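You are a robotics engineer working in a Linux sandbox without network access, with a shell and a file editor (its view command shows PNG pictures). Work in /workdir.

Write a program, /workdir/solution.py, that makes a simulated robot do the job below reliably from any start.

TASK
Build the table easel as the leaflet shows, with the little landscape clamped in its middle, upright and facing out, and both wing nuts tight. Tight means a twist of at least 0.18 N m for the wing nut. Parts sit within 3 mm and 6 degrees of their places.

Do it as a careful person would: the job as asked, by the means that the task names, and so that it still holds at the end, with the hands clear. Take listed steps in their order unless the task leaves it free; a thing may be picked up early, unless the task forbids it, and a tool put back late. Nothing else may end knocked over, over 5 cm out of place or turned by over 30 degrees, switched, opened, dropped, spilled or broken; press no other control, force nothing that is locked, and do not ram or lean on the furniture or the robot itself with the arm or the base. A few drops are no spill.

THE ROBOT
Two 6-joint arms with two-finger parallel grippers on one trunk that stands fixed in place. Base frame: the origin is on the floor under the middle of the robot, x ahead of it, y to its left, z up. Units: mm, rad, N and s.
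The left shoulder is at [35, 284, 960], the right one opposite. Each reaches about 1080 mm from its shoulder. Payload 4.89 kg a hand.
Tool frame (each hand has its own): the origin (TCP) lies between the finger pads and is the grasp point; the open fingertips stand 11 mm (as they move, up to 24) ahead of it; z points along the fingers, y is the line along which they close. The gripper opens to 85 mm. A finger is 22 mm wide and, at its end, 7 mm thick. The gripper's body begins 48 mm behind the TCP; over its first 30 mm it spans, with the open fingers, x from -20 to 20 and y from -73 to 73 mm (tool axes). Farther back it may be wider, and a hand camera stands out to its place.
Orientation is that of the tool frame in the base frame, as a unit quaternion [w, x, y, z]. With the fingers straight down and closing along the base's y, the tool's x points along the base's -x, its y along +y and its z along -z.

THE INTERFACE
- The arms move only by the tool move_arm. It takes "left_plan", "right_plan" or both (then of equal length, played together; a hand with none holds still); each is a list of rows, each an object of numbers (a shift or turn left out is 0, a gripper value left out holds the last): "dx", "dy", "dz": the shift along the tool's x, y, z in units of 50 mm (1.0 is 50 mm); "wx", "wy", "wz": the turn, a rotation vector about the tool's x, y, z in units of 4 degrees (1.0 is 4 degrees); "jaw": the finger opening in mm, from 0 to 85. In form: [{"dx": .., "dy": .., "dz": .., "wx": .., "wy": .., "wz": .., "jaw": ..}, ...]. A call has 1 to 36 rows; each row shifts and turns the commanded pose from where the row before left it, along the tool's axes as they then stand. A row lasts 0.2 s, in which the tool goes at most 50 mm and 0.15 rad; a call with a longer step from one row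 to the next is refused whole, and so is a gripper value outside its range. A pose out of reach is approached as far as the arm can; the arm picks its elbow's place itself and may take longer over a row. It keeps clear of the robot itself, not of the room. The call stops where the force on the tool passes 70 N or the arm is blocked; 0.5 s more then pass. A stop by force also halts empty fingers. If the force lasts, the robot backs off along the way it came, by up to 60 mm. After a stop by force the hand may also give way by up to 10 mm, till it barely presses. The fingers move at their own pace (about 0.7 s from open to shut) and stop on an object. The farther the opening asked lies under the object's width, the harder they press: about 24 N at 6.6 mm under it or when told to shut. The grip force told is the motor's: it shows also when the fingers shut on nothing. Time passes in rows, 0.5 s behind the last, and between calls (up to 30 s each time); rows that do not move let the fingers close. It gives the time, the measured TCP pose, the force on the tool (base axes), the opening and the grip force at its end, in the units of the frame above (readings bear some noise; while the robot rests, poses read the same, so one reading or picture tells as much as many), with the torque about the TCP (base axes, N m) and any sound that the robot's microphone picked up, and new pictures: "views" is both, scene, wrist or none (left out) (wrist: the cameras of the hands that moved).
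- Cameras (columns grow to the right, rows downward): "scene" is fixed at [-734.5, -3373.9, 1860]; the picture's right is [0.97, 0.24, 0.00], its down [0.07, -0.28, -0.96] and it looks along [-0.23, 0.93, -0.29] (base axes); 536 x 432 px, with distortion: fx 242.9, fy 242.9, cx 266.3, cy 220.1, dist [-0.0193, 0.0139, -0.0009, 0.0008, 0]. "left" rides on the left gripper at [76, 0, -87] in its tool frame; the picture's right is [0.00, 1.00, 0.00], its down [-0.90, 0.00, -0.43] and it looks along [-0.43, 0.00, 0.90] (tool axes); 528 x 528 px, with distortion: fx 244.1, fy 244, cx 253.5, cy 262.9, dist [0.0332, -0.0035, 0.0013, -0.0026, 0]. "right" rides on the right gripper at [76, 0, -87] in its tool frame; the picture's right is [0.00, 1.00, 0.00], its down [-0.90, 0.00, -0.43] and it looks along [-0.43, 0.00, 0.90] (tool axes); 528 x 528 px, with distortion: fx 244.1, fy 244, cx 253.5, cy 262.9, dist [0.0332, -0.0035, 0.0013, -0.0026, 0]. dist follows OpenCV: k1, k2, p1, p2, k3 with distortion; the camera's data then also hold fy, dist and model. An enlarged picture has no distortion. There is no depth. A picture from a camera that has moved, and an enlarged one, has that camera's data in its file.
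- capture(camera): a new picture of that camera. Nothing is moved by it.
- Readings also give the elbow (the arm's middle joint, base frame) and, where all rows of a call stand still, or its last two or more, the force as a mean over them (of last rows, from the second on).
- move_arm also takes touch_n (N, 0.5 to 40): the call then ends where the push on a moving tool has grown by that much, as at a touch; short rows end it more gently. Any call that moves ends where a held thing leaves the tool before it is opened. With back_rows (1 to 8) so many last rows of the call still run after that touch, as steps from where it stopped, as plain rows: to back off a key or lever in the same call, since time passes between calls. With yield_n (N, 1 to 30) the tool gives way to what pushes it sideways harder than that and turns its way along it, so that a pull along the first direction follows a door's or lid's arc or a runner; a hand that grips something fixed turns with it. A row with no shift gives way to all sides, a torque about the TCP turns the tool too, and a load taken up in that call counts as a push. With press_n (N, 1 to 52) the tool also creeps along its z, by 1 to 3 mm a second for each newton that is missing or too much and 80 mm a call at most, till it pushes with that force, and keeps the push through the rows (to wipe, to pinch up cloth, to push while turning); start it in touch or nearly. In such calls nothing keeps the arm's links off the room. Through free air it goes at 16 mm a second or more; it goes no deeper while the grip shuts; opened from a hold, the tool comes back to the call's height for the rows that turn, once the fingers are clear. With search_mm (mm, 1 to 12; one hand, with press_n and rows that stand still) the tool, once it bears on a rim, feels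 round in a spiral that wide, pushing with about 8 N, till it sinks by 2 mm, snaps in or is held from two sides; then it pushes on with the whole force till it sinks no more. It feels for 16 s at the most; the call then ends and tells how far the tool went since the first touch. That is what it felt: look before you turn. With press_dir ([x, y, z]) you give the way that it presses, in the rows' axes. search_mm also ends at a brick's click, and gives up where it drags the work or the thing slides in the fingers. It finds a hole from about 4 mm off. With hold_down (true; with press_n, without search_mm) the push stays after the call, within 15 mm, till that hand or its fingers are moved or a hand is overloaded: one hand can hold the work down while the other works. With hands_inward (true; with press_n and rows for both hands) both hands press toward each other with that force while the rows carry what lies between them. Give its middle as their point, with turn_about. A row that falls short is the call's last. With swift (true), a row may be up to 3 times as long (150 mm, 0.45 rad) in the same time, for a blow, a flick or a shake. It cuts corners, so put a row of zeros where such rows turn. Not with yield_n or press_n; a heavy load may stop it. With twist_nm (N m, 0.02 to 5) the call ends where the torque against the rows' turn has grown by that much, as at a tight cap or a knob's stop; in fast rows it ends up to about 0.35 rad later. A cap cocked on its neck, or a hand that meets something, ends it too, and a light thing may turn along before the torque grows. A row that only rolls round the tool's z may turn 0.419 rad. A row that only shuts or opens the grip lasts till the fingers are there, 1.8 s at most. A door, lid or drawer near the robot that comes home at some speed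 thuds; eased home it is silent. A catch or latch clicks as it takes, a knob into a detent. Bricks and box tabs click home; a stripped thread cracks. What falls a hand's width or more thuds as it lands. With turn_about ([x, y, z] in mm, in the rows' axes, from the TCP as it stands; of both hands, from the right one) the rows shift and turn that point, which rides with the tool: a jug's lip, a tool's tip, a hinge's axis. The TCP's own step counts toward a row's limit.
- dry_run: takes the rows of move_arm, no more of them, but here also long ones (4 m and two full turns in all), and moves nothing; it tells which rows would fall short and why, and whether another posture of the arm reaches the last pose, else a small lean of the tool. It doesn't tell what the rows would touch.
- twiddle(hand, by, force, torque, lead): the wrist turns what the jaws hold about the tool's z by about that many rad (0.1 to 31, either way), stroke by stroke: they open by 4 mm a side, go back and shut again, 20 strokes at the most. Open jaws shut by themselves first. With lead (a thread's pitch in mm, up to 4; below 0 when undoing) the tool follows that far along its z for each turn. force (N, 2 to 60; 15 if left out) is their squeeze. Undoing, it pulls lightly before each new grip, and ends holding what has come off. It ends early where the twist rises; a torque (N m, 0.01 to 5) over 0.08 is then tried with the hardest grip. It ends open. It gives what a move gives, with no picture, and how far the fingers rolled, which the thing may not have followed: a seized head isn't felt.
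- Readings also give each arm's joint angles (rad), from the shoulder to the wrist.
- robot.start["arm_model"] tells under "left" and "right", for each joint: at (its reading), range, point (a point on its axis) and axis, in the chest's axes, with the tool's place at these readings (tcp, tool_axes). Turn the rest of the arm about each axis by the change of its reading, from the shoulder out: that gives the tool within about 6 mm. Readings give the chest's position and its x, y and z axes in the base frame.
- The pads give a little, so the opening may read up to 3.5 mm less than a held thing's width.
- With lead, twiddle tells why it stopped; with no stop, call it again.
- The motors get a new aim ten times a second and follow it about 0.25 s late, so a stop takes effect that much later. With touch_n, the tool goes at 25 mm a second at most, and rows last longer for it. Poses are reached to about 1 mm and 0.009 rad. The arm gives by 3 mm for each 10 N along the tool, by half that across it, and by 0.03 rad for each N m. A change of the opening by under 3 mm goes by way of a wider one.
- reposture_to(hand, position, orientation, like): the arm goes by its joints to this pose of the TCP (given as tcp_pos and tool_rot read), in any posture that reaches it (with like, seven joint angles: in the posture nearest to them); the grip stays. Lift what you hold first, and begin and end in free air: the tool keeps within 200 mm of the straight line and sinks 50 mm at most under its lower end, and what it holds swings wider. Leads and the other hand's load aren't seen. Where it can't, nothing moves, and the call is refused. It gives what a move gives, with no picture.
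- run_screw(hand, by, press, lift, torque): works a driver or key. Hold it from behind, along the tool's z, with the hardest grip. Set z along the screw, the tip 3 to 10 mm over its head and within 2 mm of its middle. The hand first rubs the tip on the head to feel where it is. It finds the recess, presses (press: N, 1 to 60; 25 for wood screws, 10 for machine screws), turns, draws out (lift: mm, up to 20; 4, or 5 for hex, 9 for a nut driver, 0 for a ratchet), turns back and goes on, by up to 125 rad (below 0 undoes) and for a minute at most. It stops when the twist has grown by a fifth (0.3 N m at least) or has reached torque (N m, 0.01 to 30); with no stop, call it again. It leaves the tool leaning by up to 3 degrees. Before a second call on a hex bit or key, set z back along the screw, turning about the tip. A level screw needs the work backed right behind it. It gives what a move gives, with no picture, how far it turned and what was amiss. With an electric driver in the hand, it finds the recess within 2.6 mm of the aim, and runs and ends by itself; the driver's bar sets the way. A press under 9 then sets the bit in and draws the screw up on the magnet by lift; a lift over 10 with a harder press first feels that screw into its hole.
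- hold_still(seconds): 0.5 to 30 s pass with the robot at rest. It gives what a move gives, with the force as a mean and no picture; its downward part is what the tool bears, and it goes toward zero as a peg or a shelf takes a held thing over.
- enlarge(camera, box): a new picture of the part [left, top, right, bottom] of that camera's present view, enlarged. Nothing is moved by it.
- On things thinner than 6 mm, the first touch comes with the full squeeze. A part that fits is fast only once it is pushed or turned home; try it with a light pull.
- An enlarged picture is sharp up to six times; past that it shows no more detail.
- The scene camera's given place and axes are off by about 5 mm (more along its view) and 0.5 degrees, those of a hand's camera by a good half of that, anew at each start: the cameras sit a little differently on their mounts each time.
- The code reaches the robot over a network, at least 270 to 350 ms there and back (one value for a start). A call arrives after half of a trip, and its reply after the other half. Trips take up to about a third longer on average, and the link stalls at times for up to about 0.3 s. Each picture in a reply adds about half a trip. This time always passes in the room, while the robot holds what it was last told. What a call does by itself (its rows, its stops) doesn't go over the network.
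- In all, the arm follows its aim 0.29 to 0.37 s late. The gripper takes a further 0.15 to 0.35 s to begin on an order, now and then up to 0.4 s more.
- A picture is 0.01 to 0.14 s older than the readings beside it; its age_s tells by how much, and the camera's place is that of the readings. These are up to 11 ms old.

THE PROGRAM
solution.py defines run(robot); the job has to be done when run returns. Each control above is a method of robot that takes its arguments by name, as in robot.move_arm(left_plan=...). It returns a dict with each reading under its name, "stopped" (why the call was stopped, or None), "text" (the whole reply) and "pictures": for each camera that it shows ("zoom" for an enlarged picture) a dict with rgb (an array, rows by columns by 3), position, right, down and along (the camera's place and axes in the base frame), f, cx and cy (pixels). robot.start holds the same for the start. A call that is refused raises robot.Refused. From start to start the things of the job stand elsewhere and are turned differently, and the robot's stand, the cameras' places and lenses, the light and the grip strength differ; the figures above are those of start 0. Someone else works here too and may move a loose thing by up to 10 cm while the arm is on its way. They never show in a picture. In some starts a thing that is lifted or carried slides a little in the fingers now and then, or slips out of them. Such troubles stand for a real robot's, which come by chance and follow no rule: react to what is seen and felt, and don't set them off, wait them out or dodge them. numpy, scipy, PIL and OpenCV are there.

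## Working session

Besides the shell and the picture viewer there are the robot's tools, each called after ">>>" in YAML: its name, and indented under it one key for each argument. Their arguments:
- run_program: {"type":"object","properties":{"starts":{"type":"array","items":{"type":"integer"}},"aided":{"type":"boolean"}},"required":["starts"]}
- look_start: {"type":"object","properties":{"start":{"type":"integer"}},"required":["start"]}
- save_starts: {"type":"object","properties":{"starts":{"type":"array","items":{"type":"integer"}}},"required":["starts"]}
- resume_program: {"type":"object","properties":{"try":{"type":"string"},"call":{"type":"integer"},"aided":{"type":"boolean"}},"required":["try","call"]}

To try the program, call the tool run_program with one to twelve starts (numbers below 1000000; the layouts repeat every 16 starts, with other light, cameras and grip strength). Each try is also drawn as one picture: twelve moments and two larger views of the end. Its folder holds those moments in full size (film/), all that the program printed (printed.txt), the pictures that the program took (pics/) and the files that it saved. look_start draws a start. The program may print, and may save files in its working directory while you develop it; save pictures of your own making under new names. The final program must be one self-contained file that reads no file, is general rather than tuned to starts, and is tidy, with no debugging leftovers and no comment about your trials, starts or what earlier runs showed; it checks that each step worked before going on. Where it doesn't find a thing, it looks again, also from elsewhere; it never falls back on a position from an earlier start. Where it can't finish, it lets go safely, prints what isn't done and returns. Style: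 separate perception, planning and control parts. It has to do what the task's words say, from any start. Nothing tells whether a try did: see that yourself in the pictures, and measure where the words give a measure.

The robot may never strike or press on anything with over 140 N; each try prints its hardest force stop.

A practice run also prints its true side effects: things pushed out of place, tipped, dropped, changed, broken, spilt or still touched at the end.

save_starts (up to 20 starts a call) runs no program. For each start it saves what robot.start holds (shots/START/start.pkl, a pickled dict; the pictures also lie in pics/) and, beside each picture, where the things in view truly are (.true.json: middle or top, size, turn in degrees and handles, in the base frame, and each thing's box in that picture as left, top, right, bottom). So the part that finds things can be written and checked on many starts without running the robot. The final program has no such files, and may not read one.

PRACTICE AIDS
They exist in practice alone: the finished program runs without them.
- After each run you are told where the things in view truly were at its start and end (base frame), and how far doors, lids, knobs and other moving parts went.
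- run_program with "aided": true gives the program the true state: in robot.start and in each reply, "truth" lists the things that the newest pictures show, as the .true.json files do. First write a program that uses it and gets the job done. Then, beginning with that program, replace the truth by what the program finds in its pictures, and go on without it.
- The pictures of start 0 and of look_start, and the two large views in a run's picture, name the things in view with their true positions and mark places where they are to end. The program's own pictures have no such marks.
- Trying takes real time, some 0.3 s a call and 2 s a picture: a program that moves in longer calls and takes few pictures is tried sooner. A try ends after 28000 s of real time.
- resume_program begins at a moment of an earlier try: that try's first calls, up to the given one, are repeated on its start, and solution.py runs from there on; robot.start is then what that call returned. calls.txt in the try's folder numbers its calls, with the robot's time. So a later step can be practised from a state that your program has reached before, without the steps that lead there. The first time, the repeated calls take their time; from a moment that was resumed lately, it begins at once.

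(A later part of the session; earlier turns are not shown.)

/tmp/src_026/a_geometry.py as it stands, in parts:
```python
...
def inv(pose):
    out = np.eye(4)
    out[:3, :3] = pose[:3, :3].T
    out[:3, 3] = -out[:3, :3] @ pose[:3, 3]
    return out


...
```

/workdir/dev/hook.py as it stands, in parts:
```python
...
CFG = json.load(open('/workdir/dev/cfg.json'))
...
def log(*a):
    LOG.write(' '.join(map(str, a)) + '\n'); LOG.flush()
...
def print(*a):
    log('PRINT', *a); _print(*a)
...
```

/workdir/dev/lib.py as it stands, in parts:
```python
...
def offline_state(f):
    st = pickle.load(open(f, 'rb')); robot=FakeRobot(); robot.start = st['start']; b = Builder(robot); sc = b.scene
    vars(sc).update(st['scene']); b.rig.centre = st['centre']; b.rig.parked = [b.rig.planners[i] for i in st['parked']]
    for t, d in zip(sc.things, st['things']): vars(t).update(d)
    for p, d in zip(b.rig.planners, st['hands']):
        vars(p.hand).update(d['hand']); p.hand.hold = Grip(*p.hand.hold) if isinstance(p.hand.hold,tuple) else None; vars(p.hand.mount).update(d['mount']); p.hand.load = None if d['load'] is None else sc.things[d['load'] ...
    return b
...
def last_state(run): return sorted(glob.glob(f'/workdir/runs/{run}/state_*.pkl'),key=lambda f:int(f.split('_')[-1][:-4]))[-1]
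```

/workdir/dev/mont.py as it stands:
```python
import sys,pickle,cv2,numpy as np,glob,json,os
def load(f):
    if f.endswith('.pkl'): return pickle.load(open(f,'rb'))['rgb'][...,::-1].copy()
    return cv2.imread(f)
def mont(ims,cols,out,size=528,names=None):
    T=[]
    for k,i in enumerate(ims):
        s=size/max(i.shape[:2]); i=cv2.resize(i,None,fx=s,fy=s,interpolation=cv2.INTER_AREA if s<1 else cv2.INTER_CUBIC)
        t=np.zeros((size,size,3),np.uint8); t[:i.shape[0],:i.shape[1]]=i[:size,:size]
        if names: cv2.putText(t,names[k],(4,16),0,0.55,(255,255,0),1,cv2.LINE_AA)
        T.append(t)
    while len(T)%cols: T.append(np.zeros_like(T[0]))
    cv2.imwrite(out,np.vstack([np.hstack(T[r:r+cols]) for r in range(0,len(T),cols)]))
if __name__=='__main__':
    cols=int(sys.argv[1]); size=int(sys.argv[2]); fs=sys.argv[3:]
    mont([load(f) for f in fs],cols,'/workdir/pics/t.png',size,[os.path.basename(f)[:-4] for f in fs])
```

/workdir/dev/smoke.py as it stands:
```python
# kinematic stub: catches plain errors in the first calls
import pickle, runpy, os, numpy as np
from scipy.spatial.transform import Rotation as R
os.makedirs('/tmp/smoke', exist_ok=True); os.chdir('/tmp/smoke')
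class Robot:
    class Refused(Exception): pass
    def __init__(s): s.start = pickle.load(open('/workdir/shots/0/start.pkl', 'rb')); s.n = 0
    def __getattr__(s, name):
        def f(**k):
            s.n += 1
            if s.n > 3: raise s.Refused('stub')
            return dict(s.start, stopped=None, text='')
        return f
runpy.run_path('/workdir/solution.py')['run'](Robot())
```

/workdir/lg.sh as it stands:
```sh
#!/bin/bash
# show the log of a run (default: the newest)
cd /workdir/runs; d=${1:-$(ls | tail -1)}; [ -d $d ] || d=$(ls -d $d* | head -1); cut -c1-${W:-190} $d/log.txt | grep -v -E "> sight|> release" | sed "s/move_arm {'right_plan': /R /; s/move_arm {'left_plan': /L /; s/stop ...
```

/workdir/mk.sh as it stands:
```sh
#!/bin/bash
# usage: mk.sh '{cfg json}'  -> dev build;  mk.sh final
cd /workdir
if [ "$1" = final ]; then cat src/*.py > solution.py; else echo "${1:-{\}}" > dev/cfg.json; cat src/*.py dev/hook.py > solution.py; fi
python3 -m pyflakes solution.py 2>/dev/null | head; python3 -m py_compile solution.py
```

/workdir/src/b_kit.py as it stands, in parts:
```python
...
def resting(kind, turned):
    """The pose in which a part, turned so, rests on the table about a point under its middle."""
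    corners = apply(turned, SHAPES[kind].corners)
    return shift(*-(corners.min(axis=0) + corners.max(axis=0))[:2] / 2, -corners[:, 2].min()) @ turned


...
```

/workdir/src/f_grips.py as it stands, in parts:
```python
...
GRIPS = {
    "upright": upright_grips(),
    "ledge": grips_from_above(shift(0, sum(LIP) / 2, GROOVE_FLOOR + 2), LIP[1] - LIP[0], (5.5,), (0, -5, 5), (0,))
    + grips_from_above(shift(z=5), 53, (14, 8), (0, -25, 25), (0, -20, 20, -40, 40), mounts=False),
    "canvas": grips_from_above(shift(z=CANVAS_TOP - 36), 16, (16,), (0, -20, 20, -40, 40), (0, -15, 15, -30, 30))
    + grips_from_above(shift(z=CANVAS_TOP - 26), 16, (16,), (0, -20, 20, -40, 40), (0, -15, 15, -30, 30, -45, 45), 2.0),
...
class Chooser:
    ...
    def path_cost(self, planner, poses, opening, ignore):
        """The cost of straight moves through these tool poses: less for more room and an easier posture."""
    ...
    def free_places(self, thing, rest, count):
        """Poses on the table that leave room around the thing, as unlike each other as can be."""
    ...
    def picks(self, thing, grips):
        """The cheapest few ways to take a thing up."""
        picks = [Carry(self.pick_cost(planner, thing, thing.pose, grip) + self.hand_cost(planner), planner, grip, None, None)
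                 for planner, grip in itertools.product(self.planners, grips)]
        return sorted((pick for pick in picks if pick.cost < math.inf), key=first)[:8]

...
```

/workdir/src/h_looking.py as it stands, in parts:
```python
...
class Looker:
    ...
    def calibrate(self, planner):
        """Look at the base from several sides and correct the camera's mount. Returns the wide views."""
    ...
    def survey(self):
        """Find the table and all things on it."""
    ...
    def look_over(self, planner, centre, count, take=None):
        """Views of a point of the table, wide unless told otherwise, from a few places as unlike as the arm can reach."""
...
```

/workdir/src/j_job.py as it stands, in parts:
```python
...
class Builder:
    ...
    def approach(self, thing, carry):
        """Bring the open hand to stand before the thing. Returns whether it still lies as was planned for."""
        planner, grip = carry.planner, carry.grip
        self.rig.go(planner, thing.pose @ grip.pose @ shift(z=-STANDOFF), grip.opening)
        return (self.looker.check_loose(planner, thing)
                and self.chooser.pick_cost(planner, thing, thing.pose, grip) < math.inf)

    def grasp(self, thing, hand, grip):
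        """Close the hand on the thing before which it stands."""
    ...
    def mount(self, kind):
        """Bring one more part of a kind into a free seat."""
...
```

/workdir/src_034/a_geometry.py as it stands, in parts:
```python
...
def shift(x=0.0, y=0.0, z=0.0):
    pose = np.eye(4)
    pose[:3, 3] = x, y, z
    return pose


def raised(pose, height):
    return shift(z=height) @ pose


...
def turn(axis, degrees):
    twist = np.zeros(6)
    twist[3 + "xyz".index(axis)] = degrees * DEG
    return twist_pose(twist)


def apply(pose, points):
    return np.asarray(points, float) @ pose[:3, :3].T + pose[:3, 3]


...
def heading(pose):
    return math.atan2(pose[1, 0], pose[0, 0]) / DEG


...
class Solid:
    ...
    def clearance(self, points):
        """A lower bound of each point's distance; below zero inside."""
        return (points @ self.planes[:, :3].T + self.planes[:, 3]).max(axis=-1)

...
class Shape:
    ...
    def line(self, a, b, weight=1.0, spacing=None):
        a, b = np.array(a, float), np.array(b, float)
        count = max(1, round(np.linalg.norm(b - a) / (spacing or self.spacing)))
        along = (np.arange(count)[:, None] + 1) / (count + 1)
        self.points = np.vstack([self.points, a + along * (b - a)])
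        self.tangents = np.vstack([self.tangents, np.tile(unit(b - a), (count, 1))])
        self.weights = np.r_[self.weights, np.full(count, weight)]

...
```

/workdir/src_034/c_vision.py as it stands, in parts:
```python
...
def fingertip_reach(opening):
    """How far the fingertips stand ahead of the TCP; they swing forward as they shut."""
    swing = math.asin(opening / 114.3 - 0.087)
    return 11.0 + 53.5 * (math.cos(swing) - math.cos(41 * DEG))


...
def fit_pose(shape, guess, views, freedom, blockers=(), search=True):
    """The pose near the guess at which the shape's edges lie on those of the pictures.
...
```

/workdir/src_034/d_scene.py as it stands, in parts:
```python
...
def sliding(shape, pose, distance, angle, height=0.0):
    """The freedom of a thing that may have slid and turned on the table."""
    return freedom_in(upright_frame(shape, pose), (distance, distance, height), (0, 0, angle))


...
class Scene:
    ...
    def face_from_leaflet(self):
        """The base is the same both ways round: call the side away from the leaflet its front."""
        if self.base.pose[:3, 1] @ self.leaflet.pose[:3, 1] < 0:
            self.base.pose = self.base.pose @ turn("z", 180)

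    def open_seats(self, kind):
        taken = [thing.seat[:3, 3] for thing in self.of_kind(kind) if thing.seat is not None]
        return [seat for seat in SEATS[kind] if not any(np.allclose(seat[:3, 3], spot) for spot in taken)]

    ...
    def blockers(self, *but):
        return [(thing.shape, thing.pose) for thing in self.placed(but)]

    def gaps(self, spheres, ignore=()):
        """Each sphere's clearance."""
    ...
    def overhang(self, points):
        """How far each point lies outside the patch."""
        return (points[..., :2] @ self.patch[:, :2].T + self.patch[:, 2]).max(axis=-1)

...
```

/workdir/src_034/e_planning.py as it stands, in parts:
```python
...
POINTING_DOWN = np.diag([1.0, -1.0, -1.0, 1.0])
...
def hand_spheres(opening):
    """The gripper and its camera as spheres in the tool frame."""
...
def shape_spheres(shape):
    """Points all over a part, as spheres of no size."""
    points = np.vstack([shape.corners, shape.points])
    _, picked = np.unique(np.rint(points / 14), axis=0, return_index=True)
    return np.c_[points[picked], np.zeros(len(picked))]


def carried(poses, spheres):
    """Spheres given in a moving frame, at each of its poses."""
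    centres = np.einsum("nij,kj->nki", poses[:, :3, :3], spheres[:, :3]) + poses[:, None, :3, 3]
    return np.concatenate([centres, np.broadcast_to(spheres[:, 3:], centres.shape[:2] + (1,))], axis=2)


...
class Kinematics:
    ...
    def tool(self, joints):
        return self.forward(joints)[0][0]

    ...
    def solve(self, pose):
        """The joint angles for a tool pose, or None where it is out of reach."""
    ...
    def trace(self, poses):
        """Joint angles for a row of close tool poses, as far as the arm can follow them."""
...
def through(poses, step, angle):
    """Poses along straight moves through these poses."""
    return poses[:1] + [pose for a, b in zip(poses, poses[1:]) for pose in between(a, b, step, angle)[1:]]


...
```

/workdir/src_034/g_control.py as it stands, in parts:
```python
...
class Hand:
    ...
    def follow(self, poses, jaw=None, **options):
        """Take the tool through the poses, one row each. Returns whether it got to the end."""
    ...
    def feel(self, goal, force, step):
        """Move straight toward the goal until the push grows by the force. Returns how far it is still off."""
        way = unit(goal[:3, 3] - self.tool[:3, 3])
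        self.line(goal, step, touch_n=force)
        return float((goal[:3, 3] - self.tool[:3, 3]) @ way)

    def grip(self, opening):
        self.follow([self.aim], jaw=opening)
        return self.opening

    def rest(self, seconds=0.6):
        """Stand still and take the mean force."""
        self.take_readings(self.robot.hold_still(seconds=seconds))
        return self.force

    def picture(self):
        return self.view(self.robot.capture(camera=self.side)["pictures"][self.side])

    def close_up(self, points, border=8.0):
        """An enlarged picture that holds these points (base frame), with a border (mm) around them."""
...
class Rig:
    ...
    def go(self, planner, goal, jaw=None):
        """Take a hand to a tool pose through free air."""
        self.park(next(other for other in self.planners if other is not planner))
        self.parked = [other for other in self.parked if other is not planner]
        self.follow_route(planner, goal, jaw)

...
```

```bash
cd /workdir; cat > dev/e11.py <<'E'
# lay the canvas flat on a free place
b.looker.survey(); b.scene.face_from_leaflet(); sc = b.scene
for kind in ('upright', 'ledge'):
    while sc.open_seats(kind): b.mount(kind)
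th = sc.canvas
def truth(): return [{k: t[k] for k in ('centre', 'yaw', 'tilt')} for t in robot.truth if t['name'] == 'little landscape']
sgn = 1 if int(abs(b.rig.centre[0])) % 2 else -1
flat = resting('canvas', turn('x', 90 * sgn))
hinge = shift(0, -8 * sgn, 0)
lean_by = lambda a: hinge @ turn('x', a * sgn) @ inv(hinge)
best = None
for c in b.chooser.picks(th, GRIPS['canvas']):
    places = b.chooser.free_places(th, flat, 80)
    places.sort(key=lambda p: -min(sc.gaps(carried(p[None], shape_spheres(th.shape)), [th, 'table']).min(), 40) + max(sc.overhang(apply(p, th.shape.corners)).max(), 0) / 2)
    for p in places:
        stand = p @ inv(lean_by(90)); goal = raised(stand @ lean_by(28), 3) @ c.grip.pose
        q = c.planner.arm.solve(goal)
        if q is not None and c.planner.clearance(q, hand_spheres(70), [th], other_aside=True)[0] > 12: best = c, goal, p; break
    if best: break
c, goal, p = best; pl, hand = c.planner, c.planner.hand
if not hand.calibrated: b.looker.calibrate(pl)
for _ in range(3):
    if b.approach(th, c): break
b.grasp(th, hand, c.grip); hand.line(raised(hand.aim, 40), 8.0)
b.rig.go(pl, raised(goal, 30)); hand.line(goal, 6.0); hand.load = None
hand.grip(70); hand.line(hand.aim @ shift(z=-60), 10.0)
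th.pose = p
vs = b.looker.look_over(pl, apply(p, (0, 0, 65)), 3)
log('RESULT', truth(), apply(p, (0, 0, 65)), heading(p), sgn, 'call', robot.n); print(truth(), robot.n)
E
./mk.sh '{"script":"/workdir/dev/e11.py"}'; python3 dev/smoke.py
```

```text
<run_path>.NoWay: the left arm was short of its aim
calls 2 cpu 1 real 0
```

>>> run_program:
  starts: [128,130,133,140]
  aided: true

```text
start 128: the program ran to its end; ended at 331 s after 109 calls; force stops 0; side effects: none; picture: runs/036_start128/film.png
truly, at the start (base frame, mm): easel base middle [694.0, 40.0, 741.0], turned -40.0 degrees; easel upright middle [537.0, 112.0, 727.0], turned -49.0 degrees; easel upright middle [448.0, 138.0, 727.0], turned -44.0 degrees; dark easel ledge middle [562.0, -71.0, 735.0], turned -30.0 degrees; little landscape middle [897.0, -72.0, 791.0], turned -56.0 degrees; pale easel clamp middle [802.0, -156.0, 732.0], turned -43.0 degrees; head rail middle [703.0, -225.0, 727.0], turned -51.0 degrees; wing nut middle [898.0, -264.0, 729.0], turned 57.0 degrees; wing nut middle [902.0, -197.0, 729.0], turned 46.0 degrees; leaflet middle [886.0, 231.0, 853.0], turned -47.0 degrees; brass thumb nut middle [829.0, -349.0, 735.0], turned -45.0 degrees; canvas holder middle [897.0, -72.0, 730.0], turned -56.0 degrees
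truly, at the end (base frame, mm): easel base middle [696.0, 43.0, 741.0], turned -39.0 degrees; easel upright middle [654.0, 78.0, 859.0], turned -39.0 degrees; easel upright middle [739.0, 8.0, 859.0], turned -39.0 degrees; dark easel ledge middle [691.0, 36.0, 797.0], turned -39.0 degrees; little landscape middle [476.0, 119.0, 728.0], turned 48.0 degrees; pale easel clamp middle [802.0, -156.0, 732.0], turned -43.0 degrees; head rail middle [703.0, -225.0, 727.0], turned -51.0 degrees; wing nut middle [898.0, -264.0, 729.0], turned 57.0 degrees; wing nut middle [902.0, -197.0, 729.0], turned 46.0 degrees
[{'centre': [476.0, 119.0, 728.0], 'yaw': 48.0, 'tilt': 90}] 109
calls 109 cpu 100 real 538

start 130: the program ran to its end; ended at 508 s after 148 calls; force stops 0; side effects: none; picture: runs/036_start130/film.png
truly, at the start (base frame, mm): easel base middle [497.0, -467.0, 741.0], turned -89.0 degrees; easel upright middle [374.0, -327.0, 727.0], turned -89.0 degrees; easel upright middle [409.0, -229.0, 727.0], turned -85.0 degrees; dark easel ledge middle [338.0, -489.0, 735.0], turned -96.0 degrees; little landscape middle [541.0, -680.0, 791.0], turned -86.0 degrees; pale easel clamp middle [424.0, -675.0, 732.0], turned -90.0 degrees; head rail middle [304.0, -670.0, 727.0], turned 158.0 degrees; wing nut middle [294.0, -754.0, 729.0], turned 170.0 degrees; wing nut middle [471.0, -790.0, 729.0], turned -48.0 degrees; fibre washer middle [289.0, -938.0, 739.0], turned -90.0 degrees; brass thumb nut middle [289.0, -886.0, 735.0], turned -90.0 degrees; orange oil study middle [386.0, -928.0, 776.0], turned -90.0 degrees; fibre washer middle [289.0, -988.0, 739.0], turned -90.0 degrees; brass thumb nut middle [289.0, -833.0, 735.0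], turned -90.0 degrees; fittings board middle [289.0, -913.0, 728.0], turned -90.0 degrees; green oil study middle [422.0, -928.0, 776.0], turned -90.0 degrees
truly, at the end (base frame, mm): easel base middle [500.0, -468.0, 741.0], turned -88.0 degrees; easel upright middle [502.0, -524.0, 859.0], turned 92.0 degrees; easel upright middle [498.0, -413.0, 859.0], turned -88.0 degrees; dark easel ledge middle [492.0, -469.0, 797.0], turned -88.0 degrees; little landscape middle [276.0, -485.0, 728.0], turned 90.0 degrees; pale easel clamp middle [424.0, -675.0, 732.0], turned -90.0 degrees; head rail middle [304.0, -670.0, 727.0], turned 158.0 degrees; wing nut middle [471.0, -790.0, 729.0], turned -48.0 degrees; canvas holder middle [541.0, -680.0, 730.0], turned -86.0 degrees; orange oil study middle [386.0, -928.0, 776.0], turned -90.0 degrees; fittings board middle [289.0, -913.0, 728.0], turned -90.0 degrees; green oil study middle [422.0, -928.0, 776.0], turned -90.0 degrees; purple oil study middle [458.0, -928.0, 776.0], turned -90.0 degrees; red oil study middle [494.0, -928.0, 776.0], turned -90.0 degrees; drying holder middle [474.0, -928.0, 731.0], turned -90.0 degrees; blue oil study middle [530.0, -928.0, 776.0], turned -90.0 degrees
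the ledge slipped out of the fingers
[{'centre': [276.0, -485.0, 728.0], 'yaw': 90.0, 'tilt': 90}] 148
calls 148 cpu 162 real 777

start 133: the program ran to its end; ended at 423 s after 131 calls; force stops 0; side effects: none; picture: runs/036_start133/film.png
truly, at the start (base frame, mm): easel base middle [696.0, 44.0, 741.0], turned -41.0 degrees; easel upright middle [503.0, 71.0, 727.0], turned -42.0 degrees; easel upright middle [509.0, 207.0, 727.0], turned -40.0 degrees; dark easel ledge middle [573.0, -97.0, 735.0], turned -56.0 degrees; little landscape middle [920.0, -102.0, 791.0], turned -56.0 degrees; pale easel clamp middle [813.0, -146.0, 732.0], turned -50.0 degrees; head rail middle [765.0, -248.0, 727.0], turned -59.0 degrees; wing nut middle [885.0, -262.0, 729.0], turned -13.0 degrees; wing nut middle [751.0, -329.0, 729.0], turned -16.0 degrees; brass thumb nut middle [829.0, -349.0, 735.0], turned -45.0 degrees; brass thumb nut middle [866.0, -387.0, 735.0], turned -45.0 degrees; fittings board middle [885.0, -406.0, 728.0], turned -45.0 degrees; fibre washer middle [903.0, -424.0, 739.0], turned -45.0 degrees; orange oil study middle [965.0, -348.0, 776.0], turned -45.0 degrees; green oil study middle [990.0, -322.0, 776.0], turned -45.0 degrees; fibre washer middle [938.0, -459.0, 739.0], turned -45.0 degrees
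truly, at the end (base frame, mm): easel base middle [696.0, 46.0, 741.0], turned -40.0 degrees; easel upright middle [654.0, 82.0, 859.0], turned -40.0 degrees; easel upright middle [737.0, 10.0, 859.0], turned 140.0 degrees; dark easel ledge middle [690.0, 39.0, 797.0], turned -40.0 degrees; little landscape middle [556.0, 180.0, 728.0], turned -129.0 degrees; pale easel clamp middle [813.0, -146.0, 732.0], turned -50.0 degrees; head rail middle [765.0, -248.0, 727.0], turned -59.0 degrees; wing nut middle [885.0, -262.0, 729.0], turned -13.0 degrees; wing nut middle [751.0, -329.0, 729.0], turned -16.0 degrees; leaflet middle [912.0, 263.0, 853.0], turned -47.0 degrees
[{'centre': [556.0, 180.0, 728.0], 'yaw': -129.0, 'tilt': 90}] 131
calls 131 cpu 125 real 655

start 140: the program ran to its end; ended at 403 s after 127 calls; force stops 0; side effects: none; picture: runs/036_start140/film.png
truly, at the start (base frame, mm): easel base middle [687.0, 57.0, 741.0], turned -41.0 degrees; easel upright middle [544.0, 123.0, 727.0], turned -44.0 degrees; easel upright middle [553.0, 218.0, 727.0], turned -46.0 degrees; dark easel ledge middle [589.0, -88.0, 735.0], turned -40.0 degrees; little landscape middle [955.0, -34.0, 791.0], turned -48.0 degrees; pale easel clamp middle [867.0, -150.0, 732.0], turned -48.0 degrees; head rail middle [762.0, -221.0, 727.0], turned -42.0 degrees; wing nut middle [734.0, -307.0, 729.0], turned -133.0 degrees; brass thumb nut middle [829.0, -349.0, 735.0], turned -45.0 degrees; brass thumb nut middle [866.0, -386.0, 735.0], turned -45.0 degrees; fittings board middle [885.0, -406.0, 728.0], turned -45.0 degrees; leaflet middle [914.0, 224.0, 853.0], turned -47.0 degrees; fibre washer middle [903.0, -423.0, 739.0], turned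 -45.0 degrees
truly, at the end (base frame, mm): easel base middle [687.0, 53.0, 741.0], turned -41.0 degrees; easel upright middle [646.0, 89.0, 859.0], turned -41.0 degrees; easel upright middle [729.0, 17.0, 859.0], turned -41.0 degrees; dark easel ledge middle [682.0, 46.0, 797.0], turned -41.0 degrees; little landscape middle [586.0, -102.0, 728.0], turned 127.0 degrees; pale easel clamp middle [867.0, -150.0, 732.0], turned -48.0 degrees; head rail middle [762.0, -221.0, 727.0], turned -42.0 degrees; wing nut middle [734.0, -307.0, 729.0], turned -133.0 degrees; wing nut middle [845.0, -38.0, 729.0], turned -38.0 degrees; brass thumb nut middle [829.0, -349.0, 735.0], turned -45.0 degrees; canvas holder middle [955.0, -34.0, 730.0], turned -48.0 degrees
[{'centre': [586.0, -102.0, 728.0], 'yaw': 127.0, 'tilt': 90}] 127
calls 127 cpu 119 real 623
```

```bash
cd /workdir; fs=""; for s in 128 130 133 140; do fs="$fs $(ls runs/036_start$s/pics/*.png | tail -3)"; grep RESULT runs/036_start$s/log.txt; done; python3 dev/mont.py 6 300 $fs
```

```text
RESULT [{'centre': [476.0, 119.0, 728.0], 'yaw': 48.0, 'tilt': 90}] [482.6 114.4 727.8] 50.0 1 call 109
RESULT [{'centre': [276.0, -485.0, 728.0], 'yaw': 90.0, 'tilt': 90}] [ 286.9 -485.   728.7] 90.0 1 call 148
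RESULT [{'centre': [556.0, 180.0, 728.0], 'yaw': -129.0, 'tilt': 90}] [547.3 184.4 727.7] -130.0 -1 call 131
RESULT [{'centre': [586.0, -102.0, 728.0], 'yaw': 127.0, 'tilt': 90}] [583.5 -94.9 727.3] 130.0 1 call 127
```

View /workdir/pics/t.png

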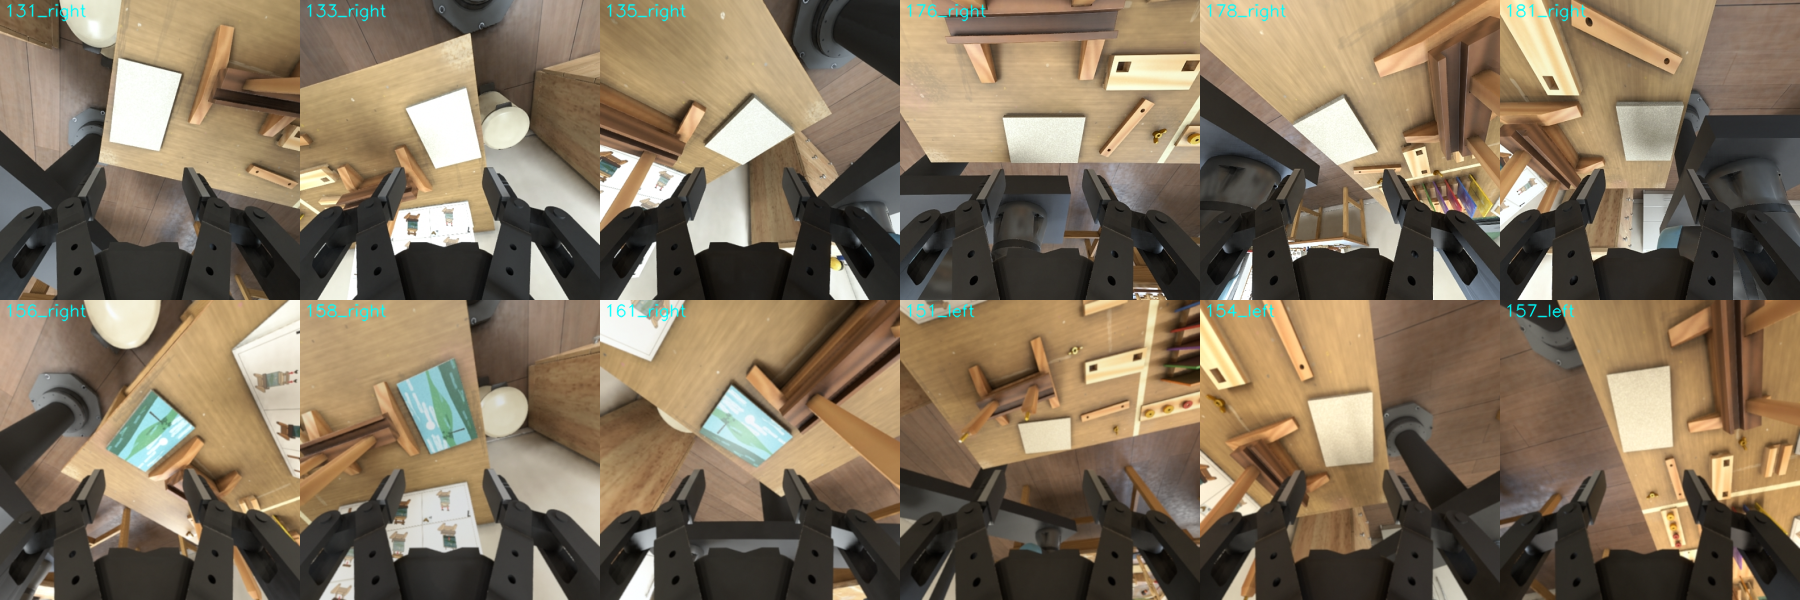

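```bash
cd /workdir; export OMP_NUM_THREADS=1; cat > dev/tip.py <<'E'
def hinges(pose, table):
    """frames on the table at each edge of a flat canvas; y points away from the canvas"""
    mid = apply(pose, (0, 0, 65)); out = []
    for k in range(4):
        L = 129.5 if k % 2 == 0 else 179.4
        out.append((shift(mid[0], mid[1], table) @ turn('z', heading(pose) + 90 * k) @ shift(0, L / 2, 0), L, k))
    return out
def tipping(L, flip, off, tilt=0, s=76, low=3.0, rigid=65, phi=None):
    phi = phi or math.degrees(math.asin((16 - low) / s))
    contact = np.array([off, -L, low])
    t0 = shift(*contact) @ turn('x', phi) @ shift(0, s / 2, fingertip_reach(s)) @ turn('z', flip) @ POINTING_DOWN
    poses = [turn('x', -a) @ t0 for a in np.arange(0, rigid + 1, 5)]
    c = apply(turn('x', -rigid), contact)
    return poses + [shift(*(apply(turn('x', -a), contact) - c)) @ poses[-1] for a in np.arange(rigid + 5, 91, 5)]
def options(b, pose, **kw):
    sc = b.scene; out = []
    for (H, L, k), flip, off, pl in itertools.product(hinges(pose, sc.table), (0, 180), (0,), b.rig.planners):
        ps = [H @ p for p in tipping(L, flip, off, **kw)]
        ps = [raised(ps[0], 45)] + ps + [raised(ps[-1], 60)]
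        path = through(ps, 9.0, 4.0); q = pl.arm.trace(path)
        room = pl.clearance(q, hand_spheres(76), [sc.canvas, 'table'], other_aside=True).min() if len(q) else None
        out.append((b.chooser.path_cost(pl, ps, 76, [sc.canvas]), pl, H, L, k, flip, len(q), len(path), room))
    return sorted(out, key=first)
E
cat > dev/q4.py <<'E'
from lib import *
exec(open('tip.py').read())
for s,(c,yaw) in {128:((476,119),48),130:((276,-485),90),133:((556,180),-129),140:((586,-102),127)}.items():
    b=offline_state(last_state(f'036_start{s}'))
    pose=shift(*c,b.scene.table)@turn('z',yaw)@resting('canvas',turn('x',90)); b.scene.canvas.pose=pose
    for rigid in (65,45):
      print(s,rigid)
      for o in options(b,pose,rigid=rigid): 
        if o[6]>=o[7]*0.7: print('   ',round(o[0],1),o[1].hand.side,o[1].hand.calibrated,'L',o[3],'k',o[4],'dir',round(heading(o[2])+90),'flip',o[5],o[6],o[7],round(o[8]))
E
cd dev; python3 q4.py
```

```text
128 65
    0.0 right True L 179.4 k 1 dir 228 flip 0 50 50 50
    0.0 right True L 129.5 k 2 dir -42 flip 0 50 50 17
    0.1 right True L 179.4 k 1 dir 228 flip 180 50 50 12
    1.4 left False L 179.4 k 3 dir 48 flip 180 50 50 7
    3.7 left False L 179.4 k 3 dir 48 flip 0 50 50 7
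    inf left False L 129.5 k 0 dir 138 flip 0 36 50 -41
    inf left False L 129.5 k 0 dir 138 flip 180 36 50 -41
    inf left False L 129.5 k 2 dir -42 flip 0 50 50 -3
    inf left False L 129.5 k 2 dir -42 flip 180 50 50 -22
128 45
    0.0 left False L 179.4 k 1 dir 228 flip 0 50 50 53
    0.0 right True L 179.4 k 1 dir 228 flip 0 50 50 53
    0.0 left False L 129.5 k 2 dir -42 flip 0 50 50 18
    0.0 right True L 129.5 k 2 dir -42 flip 0 50 50 18
    0.0 left False L 179.4 k 3 dir 48 flip 180 50 50 54
    0.1 right True L 179.4 k 1 dir 228 flip 180 50 50 12
    0.1 right True L 129.5 k 0 dir 138 flip 180 50 50 12
    2.3 left False L 179.4 k 3 dir 48 flip 0 50 50 43
    inf left False L 129.5 k 0 dir 138 flip 0 41 50 -27
    inf left False L 129.5 k 0 dir 138 flip 180 41 50 -27
    inf left False L 129.5 k 2 dir -42 flip 180 50 50 -22
130 65
130 45
133 65
    inf left True L 129.5 k 0 dir -39 flip 0 50 50 -39
    inf right True L 129.5 k 0 dir -39 flip 0 50 50 -37
    inf left True L 129.5 k 0 dir -39 flip 180 50 50 -39
    inf left True L 179.4 k 1 dir 51 flip 0 49 49 -29
    inf left True L 179.4 k 1 dir 51 flip 180 49 49 -29
    inf left True L 129.5 k 2 dir 141 flip 0 44 50 -35
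    inf left True L 129.5 k 2 dir 141 flip 180 44 50 -35
    inf right True L 179.4 k 3 dir 231 flip 0 50 50 -37
    inf right True L 179.4 k 3 dir 231 flip 180 50 50 -37
133 45
    0.0 left True L 179.4 k 1 dir 51 flip 180 49 49 29
    0.0 left True L 179.4 k 3 dir 231 flip 0 50 50 32
    2.1 left True L 179.4 k 1 dir 51 flip 0 49 49 7
    inf left True L 129.5 k 0 dir -39 flip 0 50 50 -33
    inf right True L 129.5 k 0 dir -39 flip 0 50 50 -33
    inf left True L 129.5 k 0 dir -39 flip 180 50 50 -33
    inf left True L 129.5 k 2 dir 141 flip 0 50 50 -16
    inf left True L 129.5 k 2 dir 141 flip 180 50 50 -16
    inf right True L 129.5 k 2 dir 141 flip 180 50 50 -16
    inf right True L 179.4 k 3 dir 231 flip 0 50 50 -37
    inf right True L 179.4 k 3 dir 231 flip 180 50 50 -37
140 65
    0.0 right True L 179.4 k 1 dir -53 flip 0 49 49 52
    1.0 right True L 129.5 k 0 dir 217 flip 0 50 50 19
    1.0 right True L 129.5 k 0 dir 217 flip 180 50 50 19
    2.5 right True L 179.4 k 1 dir -53 flip 180 49 49 31
    inf left True L 129.5 k 2 dir 37 flip 0 49 49 -47
    inf right True L 129.5 k 2 dir 37 flip 0 35 49 -47
    inf left True L 129.5 k 2 dir 37 flip 180 50 50 -47
    inf right True L 129.5 k 2 dir 37 flip 180 36 50 -47
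    inf left True L 179.4 k 3 dir 127 flip 0 50 50 2
    inf left True L 179.4 k 3 dir 127 flip 180 50 50 2
140 45
    0.0 right True L 129.5 k 0 dir 217 flip 0 50 50 19
    0.0 right True L 129.5 k 0 dir 217 flip 180 50 50 19
    0.0 right True L 179.4 k 1 dir -53 flip 0 49 49 52
    0.0 right True L 179.4 k 3 dir 127 flip 180 50 50 23
    2.5 right True L 179.4 k 1 dir -53 flip 180 49 49 31
    inf left True L 129.5 k 0 dir 217 flip 0 50 50 -18
    inf left True L 129.5 k 2 dir 37 flip 0 49 49 -43
    inf right True L 129.5 k 2 dir 37 flip 0 49 49 -43
    inf left True L 129.5 k 2 dir 37 flip 180 50 50 -43
    inf right True L 129.5 k 2 dir 37 flip 180 50 50 -43
    inf left True L 179.4 k 3 dir 127 flip 0 50 50 2
    inf left True L 179.4 k 3 dir 127 flip 180 50 50 2
```

```bash
cd /workdir; cat > dev/e12.py <<'E'
G = dict(globals()); exec(open('/workdir/dev/tip.py').read(), G); tipping, options = G['tipping'], G['options']
sc = b.scene; th = sc.canvas
def truth(hand):
    hand.picture(); return [t for t in robot.truth if t['name'] == 'little landscape'][0]
def show(hand, tag):
    t = truth(hand); log('RESULT', tag, t['centre'], t['yaw'], t['tilt'], t['foot_top_z'], 'F', hand.force, 'gap', hand.opening); return t
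t = truth(b.rig.planners[0].hand) if 1 else None
for S, press, rigid in CFG['tries']:
    th.pose = shift(*t['centre'][:2], sc.table) @ turn('z', t['yaw']) @ resting('canvas', turn('x', 90))
    ops = [o for o in options(b, th.pose, rigid=rigid, s=S) if o[0] < 1e9 and o[1].hand.calibrated]
    ops.sort(key=lambda o: o[0] + (o[3] > 150) * 5)
    if not ops: print('no option'); break
    _, pl, H, L, k, flip, *_ = ops[0]; hand = pl.hand
    b.rig.go(pl, raised(H @ tipping(L, flip, 0, s=S)[0], 45), S + 6)
    v = [hand.picture(), hand.close_up(th.corners)]
    th.pose = fit_pose(th.shape, th.pose, v, sliding(th.shape, th.pose, 2, 1, 0.5), sc.blockers(th))
    H = G['hinges'](th.pose, sc.table)[k][0]
    ps = [H @ p for p in tipping(L, flip, 0, s=S, rigid=rigid)]
    hand.line(raised(ps[0], 6), 10.0); log('   left', hand.feel(raised(ps[0], -6), 3.0, 1.0))
    show(hand, 'touch L %d' % L)
    hand.follow([hand.aim] * 4, press_n=press); hand.aim = hand.tool
    hand.follow([hand.aim], jaw=S - 4); show(hand, 'shut')
    def rows(poses, **o):
        base = hand.tool @ inv(poses[0]); hand.aim = hand.tool
        hand.follow([base @ p for p in poses[1:]], **o); hand.aim = hand.tool
    for i in range(0, len(ps) - 1, 2):
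        rows(through(ps[i:i + 3], 4.0, 2.0), press_n=press); t = show(hand, 'tau %d' % (5 * i + 10))
        if t['tilt'] > 87: break
    hand.line(raised(hand.aim, 60), 6.0); t = show(hand, 'end')
    print(S, press, rigid, L, t['tilt'], t['centre'])
    if t['tilt'] != 90 or t['centre'][2] > 740: break
E
./mk.sh '{"script":"/workdir/dev/e12.py","state":"/workdir/runs/036_start140/state_127.pkl","tries":[[76,5,65],[76,10,65]]}'
```

```text
(no output)
```

>>> resume_program:
  try: "036_start140"
  call: 127
  aided: true

```text
start 140: the program ran to its end; ended at 451 s after 28 calls; force stops 0; side effects: te picture is still touched; picture: runs/037_start140/film.png
truly, at the start (base frame, mm): easel base middle [687.0, 57.0, 741.0], turned -41.0 degrees; easel upright middle [544.0, 123.0, 727.0], turned -44.0 degrees; easel upright middle [553.0, 218.0, 727.0], turned -46.0 degrees; dark easel ledge middle [589.0, -88.0, 735.0], turned -40.0 degrees; little landscape middle [955.0, -34.0, 791.0], turned -48.0 degrees; pale easel clamp middle [867.0, -150.0, 732.0], turned -48.0 degrees; head rail middle [762.0, -221.0, 727.0], turned -42.0 degrees; wing nut middle [734.0, -307.0, 729.0], turned -133.0 degrees; brass thumb nut middle [829.0, -349.0, 735.0], turned -45.0 degrees; brass thumb nut middle [866.0, -386.0, 735.0], turned -45.0 degrees; fittings board middle [885.0, -406.0, 728.0], turned -45.0 degrees; leaflet middle [914.0, 224.0, 853.0], turned -47.0 degrees; fibre washer middle [903.0, -423.0, 739.0], turned -45.0 degrees
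truly, at the end (base frame, mm): easel base middle [687.0, 53.0, 741.0], turned -41.0 degrees; easel upright middle [646.0, 89.0, 859.0], turned -41.0 degrees; easel upright middle [728.0, 17.0, 859.0], turned -41.0 degrees; dark easel ledge middle [682.0, 46.0, 797.0], turned -41.0 degrees; little landscape middle [584.0, -103.0, 728.0], turned 127.0 degrees; pale easel clamp middle [867.0, -150.0, 732.0], turned -48.0 degrees; head rail middle [762.0, -221.0, 727.0], turned -42.0 degrees; wing nut middle [734.0, -307.0, 729.0], turned -133.0 degrees; wing nut middle [845.0, -38.0, 729.0], turned -38.0 degrees; brass thumb nut middle [829.0, -349.0, 735.0], turned -45.0 degrees; canvas holder middle [956.0, -34.0, 730.0], turned -48.0 degrees; brass thumb nut middle [866.0, -386.0, 735.0], turned -45.0 degrees; fittings board middle [885.0, -406.0, 728.0], turned -45.0 degrees; leaflet middle [914.0, 224.0, 853.0], turned -47.0 degrees; orange oil study middle [965.0, -348.0, 776.0], turned -45.0 degrees; fibre washer middle [903.0, -423.0, 739.0], turned -45.0 degrees
76 5 65 129.5 90 [586.0, -101.0, 728.0]
76 10 65 129.5 90 [584.0, -103.0, 728.0]
calls 155 cpu 7 real 59
```

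```bash
cd /workdir; W=200 ./lg.sh 037 | grep -v EXTRA
```

```text
 #129 t406 L 29} tcp [346.2 426.9 1396.4] F [0. 0.4 -0.1] T [1. 1. 1.] gap 70.0 
 #130 t413 R 26} [82.0] tcp [608.9 -82.7 783.7] F [-0.2 -0.1 -0.3] T [2. -1. 1.] gap 82.4 
 fit canvas moved [-0.4 0.7 -0.2 0. 0.2 0. ] agree 0.95 vs truth [-0.1 -0.3 0. ] yaw 0.2 tilt 90.0/90
 #133 t416 R 4} tcp [612.9 -83.9 750.7] F [0.6 -0.2 0.2] T [3. 0. -1.] gap 82.4 
 #134 t420 R 13, touch_n: 3.0} tcp [612.7 -80.8 740. ] F [0.8 0.8 0.6] T [-2. 2. -3.] gap 82.8 row13: TOUCH 
 left 2.9458241236143037
RESULT touch L 129 [589.0, -99.0, 728.0] 127.0 90 [720.0, 736.0] F [0.8 0.8 0.6] gap 82.8
 #136 t422 R 4, press_n: 5} tcp [613. -81. 739.8] F [-1. 0.3 5.8] T [-5. 10. -5.] gap 83.1 
 #137 t424 R 1} [72.0] tcp [612.7 -81.2 742.8] F [-2.6 0.4 12.5] T [-19. 28. -1.] gap 75.8 
RESULT shut [589.0, -99.0, 728.0] 127.0 90 [720.0, 736.0] F [-1.7 -0.2 9.6] gap 75.8
 #139 t427 R 6, press_n: 5} tcp [608.4 -84.8 751.3] F [0.1 0.5 1.7] T [-3. 0. 3.] gap 72.1 row6: the held thing left the tool; the commanded pose i
RESULT tau 10 [586.0, -101.0, 728.0] 127.0 90 [720.0, 736.0] F [0.1 0.5 1.7] gap 72.1
 #141 t431 R 11} tcp [607.9 -85.1 811.1] F [0.2 1.4 -0.2] T [-1. 0. 1.] gap 72.1 
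RESULT end [586.0, -101.0, 728.0] 127.0 90 [720.0, 736.0] F [0.2 1.4 -0.2] gap 72.1
PRINT 76 5 65 129.5 90 [586.0, -101.0, 728.0]
 #143 t435 R 4} [82.0] tcp [610. -83.7 788.1] F [-0.2 0.4 0. ] T [-2. 3. -4.] gap 82.0 
 fit canvas moved [-0.8 1.2 0.6 0. 0.4 0. ] agree 0.95 vs truth [0.7 0. 0.5] yaw 0.4 tilt 90.0/90
 #146 t438 R 4} tcp [612.3 -81.8 748.8] F [0.3 -0.1 0.4] T [-1. 1. 1.] gap 82.0 
 #147 t441 R 12, touch_n: 3.0} tcp [610.3 -82.8 740.4] F [0.1 -0.5 0.5] T [0. 2. -1.] gap 82.4 row12: TOUCH 
 left 3.412630613604497
RESULT touch L 129 [586.0, -101.0, 728.0] 127.0 90 [720.0, 736.0] F [0.1 -0.5 0.5] gap 82.4
 #149 t444 R 4, press_n: 10} tcp [610.2 -83. 739.1] F [-0.9 0.2 9.3] T [-8. 17. -2.] gap 84.0 
 #150 t445 R 1} [72.0] tcp [609.6 -83.4 741.8] F [-4.6 -0.6 17.2] T [-25. 36. -2.] gap 77.4 
RESULT shut [586.0, -101.0, 728.0] 127.0 90 [720.0, 736.0] F [-2.3 -0.9 15.3] gap 77.4
 #152 t448 R 6, press_n: 10} tcp [604.9 -86.8 750.4] F [-0.5 1.1 11.1] T [-27. 35. 0.] gap 73.9 
RESULT tau 10 [584.0, -103.0, 728.0] 127.0 90 [720.0, 736.0] F [-0.5 1.1 11.1] gap 73.9
 #154 t450 R 11} tcp [604.5 -86.8 751.6] F [-0.4 -0.7 -0.3] T [1. 1. -1.] gap 71.9 row3: the held thing left the tool; the commanded pose is now the 
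RESULT end [584.0, -103.0, 728.0] 127.0 90 [720.0, 736.0] F [-0.4 -0.7 -0.3] gap 71.9
PRINT 76 10 65 129.5 90 [584.0, -103.0, 728.0]
STATE 155
PRINT calls 155 cpu 7 real 59
```

```bash
cd /workdir; cat > dev/e13.py <<'E'
G = dict(globals()); exec(open('/workdir/dev/tip.py').read(), G); tipping, options = G['tipping'], G['options']
sc = b.scene; th = sc.canvas
def truth(hand):
    hand.picture(); return [t for t in robot.truth if t['name'] == 'little landscape'][0]
def show(hand, tag):
    t = truth(hand); log('RESULT', tag, t['centre'], t['yaw'], t['tilt'], t['foot_top_z'], 'F', hand.force, 'gap', hand.opening); return t
t = truth(b.rig.planners[0].hand)
def prepare(S, t, low=3.0):
    th.pose = shift(*t['centre'][:2], sc.table) @ turn('z', t['yaw']) @ resting('canvas', turn('x', 90))
    ops = [o for o in options(b, th.pose, rigid=65, s=S) if o[0] < 1e9 and o[1].hand.calibrated]
    ops.sort(key=lambda o: o[0] + (o[3] > 150) * 5)
    _, pl, H, L, k, flip, *_ = ops[0]; hand = pl.hand
    b.rig.go(pl, raised(H @ tipping(L, flip, 0, s=S)[0], 45), S + 6)
    v = [hand.picture(), hand.close_up(th.corners)]
    th.pose = fit_pose(th.shape, th.pose, v, sliding(th.shape, th.pose, 2, 1, 0.5), sc.blockers(th))
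    H = G['hinges'](th.pose, sc.table)[k][0]
    return pl, hand, H, L, flip
pl, hand, H, L, flip = prepare(76, t)
# friction: table, then canvas
for y, z in ((25, 0), (-65, 16)):
    p = H @ shift(0, y, z + 24) @ turn('z', flip) @ POINTING_DOWN
    hand.line(raised(p, 40)); hand.grip(0); hand.line(raised(p, 6), 10.0); hand.feel(raised(p, -6), 3.0, 1.0); hand.line(raised(hand.aim, -3.5)); log('RESULT pressed', hand.rest(1.0), 'z', hand.tool[2, 3] - p[2, 3])
    for k in range(3):
        hand.line(shift(*(H[:3, 0] * 6)) @ hand.aim, 2.0); f = H[:3, :3].T @ hand.force; log('RESULT slide', z, f, 'mu %.2f' % (np.hypot(*f[:2]) / f[2]))
    hand.line(raised(hand.aim, 40), 8.0); t = show(hand, 'slid')
for S, pre, jaw, push in CFG['tries']:
    pl, hand, H, L, flip = prepare(S, t)
    ps = [H @ p for p in tipping(L, flip, 0, s=S)]
    hand.line(raised(ps[0], 6), 10.0); log('   left', hand.feel(raised(ps[0], -6), 3.0, 1.0))
    hand.line(raised(hand.aim, -pre), 2.0); keep = hand.aim
    hand.follow([hand.aim], jaw=jaw); show(hand, 'shut')
    base = keep @ inv(ps[0]); hand.stopped = None
    for i in range(0, 13, 1):
        hand.line(shift(*(H[:3, 1] * push * min(i + 1, 4))) @ base @ ps[i + 1], 4.0, 1.5); t = show(hand, 'tau %d' % (5 * i + 5))
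        if t['tilt'] > 88 and i: break
    hand.line(raised(hand.aim, 60), 6.0); t = show(hand, 'end')
    print(S, pre, jaw, L, t['tilt'], t['centre'])
    if t['tilt'] != 90 or t['centre'][2] > 740: break
E
./mk.sh '{"script":"/workdir/dev/e13.py","state":"/workdir/runs/036_start140/state_127.pkl","tries":[[76,7,0,1.5],[76,3,68,2]]}'
```

```text
(no output)
```

>>> resume_program:
  try: "036_start140"
  call: 127
  aided: true

```text
start 140: the program ran to its end; ended at 530 s after 79 calls; force stops 0; side effects: none; picture: runs/038_start140/film.png
truly, at the start (base frame, mm): easel base middle [687.0, 57.0, 741.0], turned -41.0 degrees; easel upright middle [544.0, 123.0, 727.0], turned -44.0 degrees; easel upright middle [553.0, 218.0, 727.0], turned -46.0 degrees; dark easel ledge middle [589.0, -88.0, 735.0], turned -40.0 degrees; little landscape middle [955.0, -34.0, 791.0], turned -48.0 degrees; pale easel clamp middle [867.0, -150.0, 732.0], turned -48.0 degrees; head rail middle [762.0, -221.0, 727.0], turned -42.0 degrees; wing nut middle [734.0, -307.0, 729.0], turned -133.0 degrees; brass thumb nut middle [829.0, -349.0, 735.0], turned -45.0 degrees; brass thumb nut middle [866.0, -386.0, 735.0], turned -45.0 degrees; fittings board middle [885.0, -406.0, 728.0], turned -45.0 degrees; leaflet middle [914.0, 224.0, 853.0], turned -47.0 degrees; fibre washer middle [903.0, -423.0, 739.0], turned -45.0 degrees
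truly, at the end (base frame, mm): easel base middle [687.0, 53.0, 741.0], turned -41.0 degrees; easel upright middle [646.0, 89.0, 859.0], turned -41.0 degrees; easel upright middle [728.0, 17.0, 859.0], turned -41.0 degrees; dark easel ledge middle [682.0, 46.0, 797.0], turned -41.0 degrees; little landscape middle [564.0, -98.0, 728.0], turned 125.0 degrees; pale easel clamp middle [867.0, -150.0, 732.0], turned -48.0 degrees; head rail middle [762.0, -221.0, 727.0], turned -42.0 degrees; wing nut middle [734.0, -307.0, 729.0], turned -133.0 degrees; wing nut middle [845.0, -38.0, 729.0], turned -38.0 degrees; brass thumb nut middle [829.0, -349.0, 735.0], turned -45.0 degrees; canvas holder middle [956.0, -34.0, 730.0], turned -48.0 degrees; brass thumb nut middle [866.0, -386.0, 735.0], turned -45.0 degrees; leaflet middle [914.0, 224.0, 853.0], turned -47.0 degrees
76 7 0 129.5 90 [575.0, -91.0, 728.0]
76 3 68 129.5 90 [564.0, -98.0, 728.0]
calls 206 cpu 10 real 207
```

```bash
cd /workdir; W=200 ./lg.sh | grep -E "RESULT|PRINT|left the"
```

```text
RESULT pressed [-5.4 -0.3 11. ] z 0.4610565645009501
RESULT slide 0 [-5.6 1.2 9.8] mu 0.58
RESULT slide 0 [-4.9 0.5 7.7] mu 0.64
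RESULT slide 0 [-6.5 -0.2 9.8] mu 0.67
RESULT slid [589.0, -99.0, 728.0] 127.0 90 [720.0, 736.0] F [0.3 -0.1 0.4] gap 0.0
RESULT pressed [-1.6 -1. 6.9] z 0.36105656450104107
RESULT slide 16 [-4. 1.5 5.9] mu 0.72
RESULT slide 16 [-3.4 0. 6.6] mu 0.51
RESULT slide 16 [-2.7 1.2 4.4] mu 0.68
RESULT slid [578.0, -86.0, 728.0] 127.0 90 [720.0, 736.0] F [-0.8 0.1 0.2] gap 0.0
RESULT shut [578.0, -86.0, 728.0] 127.0 90 [720.0, 736.0] F [-0.5 0.6 19.7] gap 71.0
RESULT tau 5 [577.0, -87.0, 731.0] 127.0 87 [720.0, 742.0] F [5.4 3.8 16.1] gap 70.9
RESULT tau 10 [575.0, -88.0, 737.0] 127.0 82 [720.0, 754.0] F [5.6 4.4 15.2] gap 70.4
RESULT tau 15 [573.0, -90.0, 742.0] 127.0 77 [720.0, 764.0] F [6.7 3.7 18.1] gap 70.4
RESULT tau 20 [569.0, -93.0, 745.0] 127.0 74 [720.0, 770.0] F [3.4 5.9 16.1] gap 70.0
RESULT tau 25 [566.0, -94.0, 750.0] 127.0 69 [720.0, 781.0] F [2.6 5.7 16.3] gap 70.0
RESULT tau 30 [564.0, -96.0, 755.0] 127.0 64 [720.0, 791.0] F [4. 5.3 18.1] gap 70.0
RESULT tau 35 [562.0, -98.0, 760.0] 127.0 59 [719.0, 800.0] F [1.8 7.2 19.5] gap 70.0
RESULT tau 40 [559.0, -100.0, 764.0] 127.0 54 [719.0, 809.0] F [2.1 5. 21.7] gap 70.0
RESULT tau 45 [555.0, -103.0, 768.0] 127.0 49 [719.0, 817.0] F [4.5 4.8 24.1] gap 69.2
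RESULT tau 50 [552.0, -106.0, 772.0] 127.0 43 [719.0, 825.0] F [2. 6.1 25.8] gap 69.2
RESULT tau 55 [548.0, -108.0, 774.0] 127.0 40 [719.0, 829.0] F [3.3 5.5 31.4] gap 64.8
 #185 t495 R 4} tcp [547.5 -110. 802.3] F [0.4 0. -0.1] T [-1. -1. -2.] gap 13.9 row4: the held thing left the tool; the commanded pose is now th
 EXTRA {row4: the held thing left the tool; the commanded pose is now the measured one}
RESULT tau 60 [575.0, -91.0, 728.0] 126.0 90 [720.0, 736.0] F [0.4 0. -0.1] gap 13.9
RESULT end [575.0, -91.0, 728.0] 126.0 90 [720.0, 736.0] F [0. -0.2 0.2] gap 0.0
PRINT 76 7 0 129.5 90 [575.0, -91.0, 728.0]
RESULT shut [575.0, -91.0, 728.0] 126.0 90 [720.0, 736.0] F [-1.4 -0.1 14.4] gap 73.3
RESULT tau 5 [572.0, -93.0, 728.0] 125.0 90 [720.0, 736.0] F [1.4 1.6 6.6] gap 71.7
RESULT tau 10 [568.0, -95.0, 733.0] 126.0 85 [720.0, 746.0] F [0.7 1.6 5.2] gap 71.0
RESULT tau 15 [566.0, -96.0, 737.0] 126.0 81 [720.0, 755.0] F [1.3 1.7 5.9] gap 70.5
 #203 t525 R 4} tcp [582. -85.5 766.8] F [-0.3 0.1 -0.2] T [0. -1. -2.] gap 68.1 row4: the held thing left the tool; the commanded pose is now the m
 EXTRA {row4: the held thing left the tool; the commanded pose is now the measured one}
RESULT tau 20 [564.0, -98.0, 728.0] 125.0 90 [720.0, 736.0] F [-0.3 0.1 -0.2] gap 68.1
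RESULT end [564.0, -98.0, 728.0] 125.0 90 [720.0, 736.0] F [0.4 -0.2 0.1] gap 68.1
PRINT 76 3 68 129.5 90 [564.0, -98.0, 728.0]
PRINT calls 206 cpu 10 real 207
```

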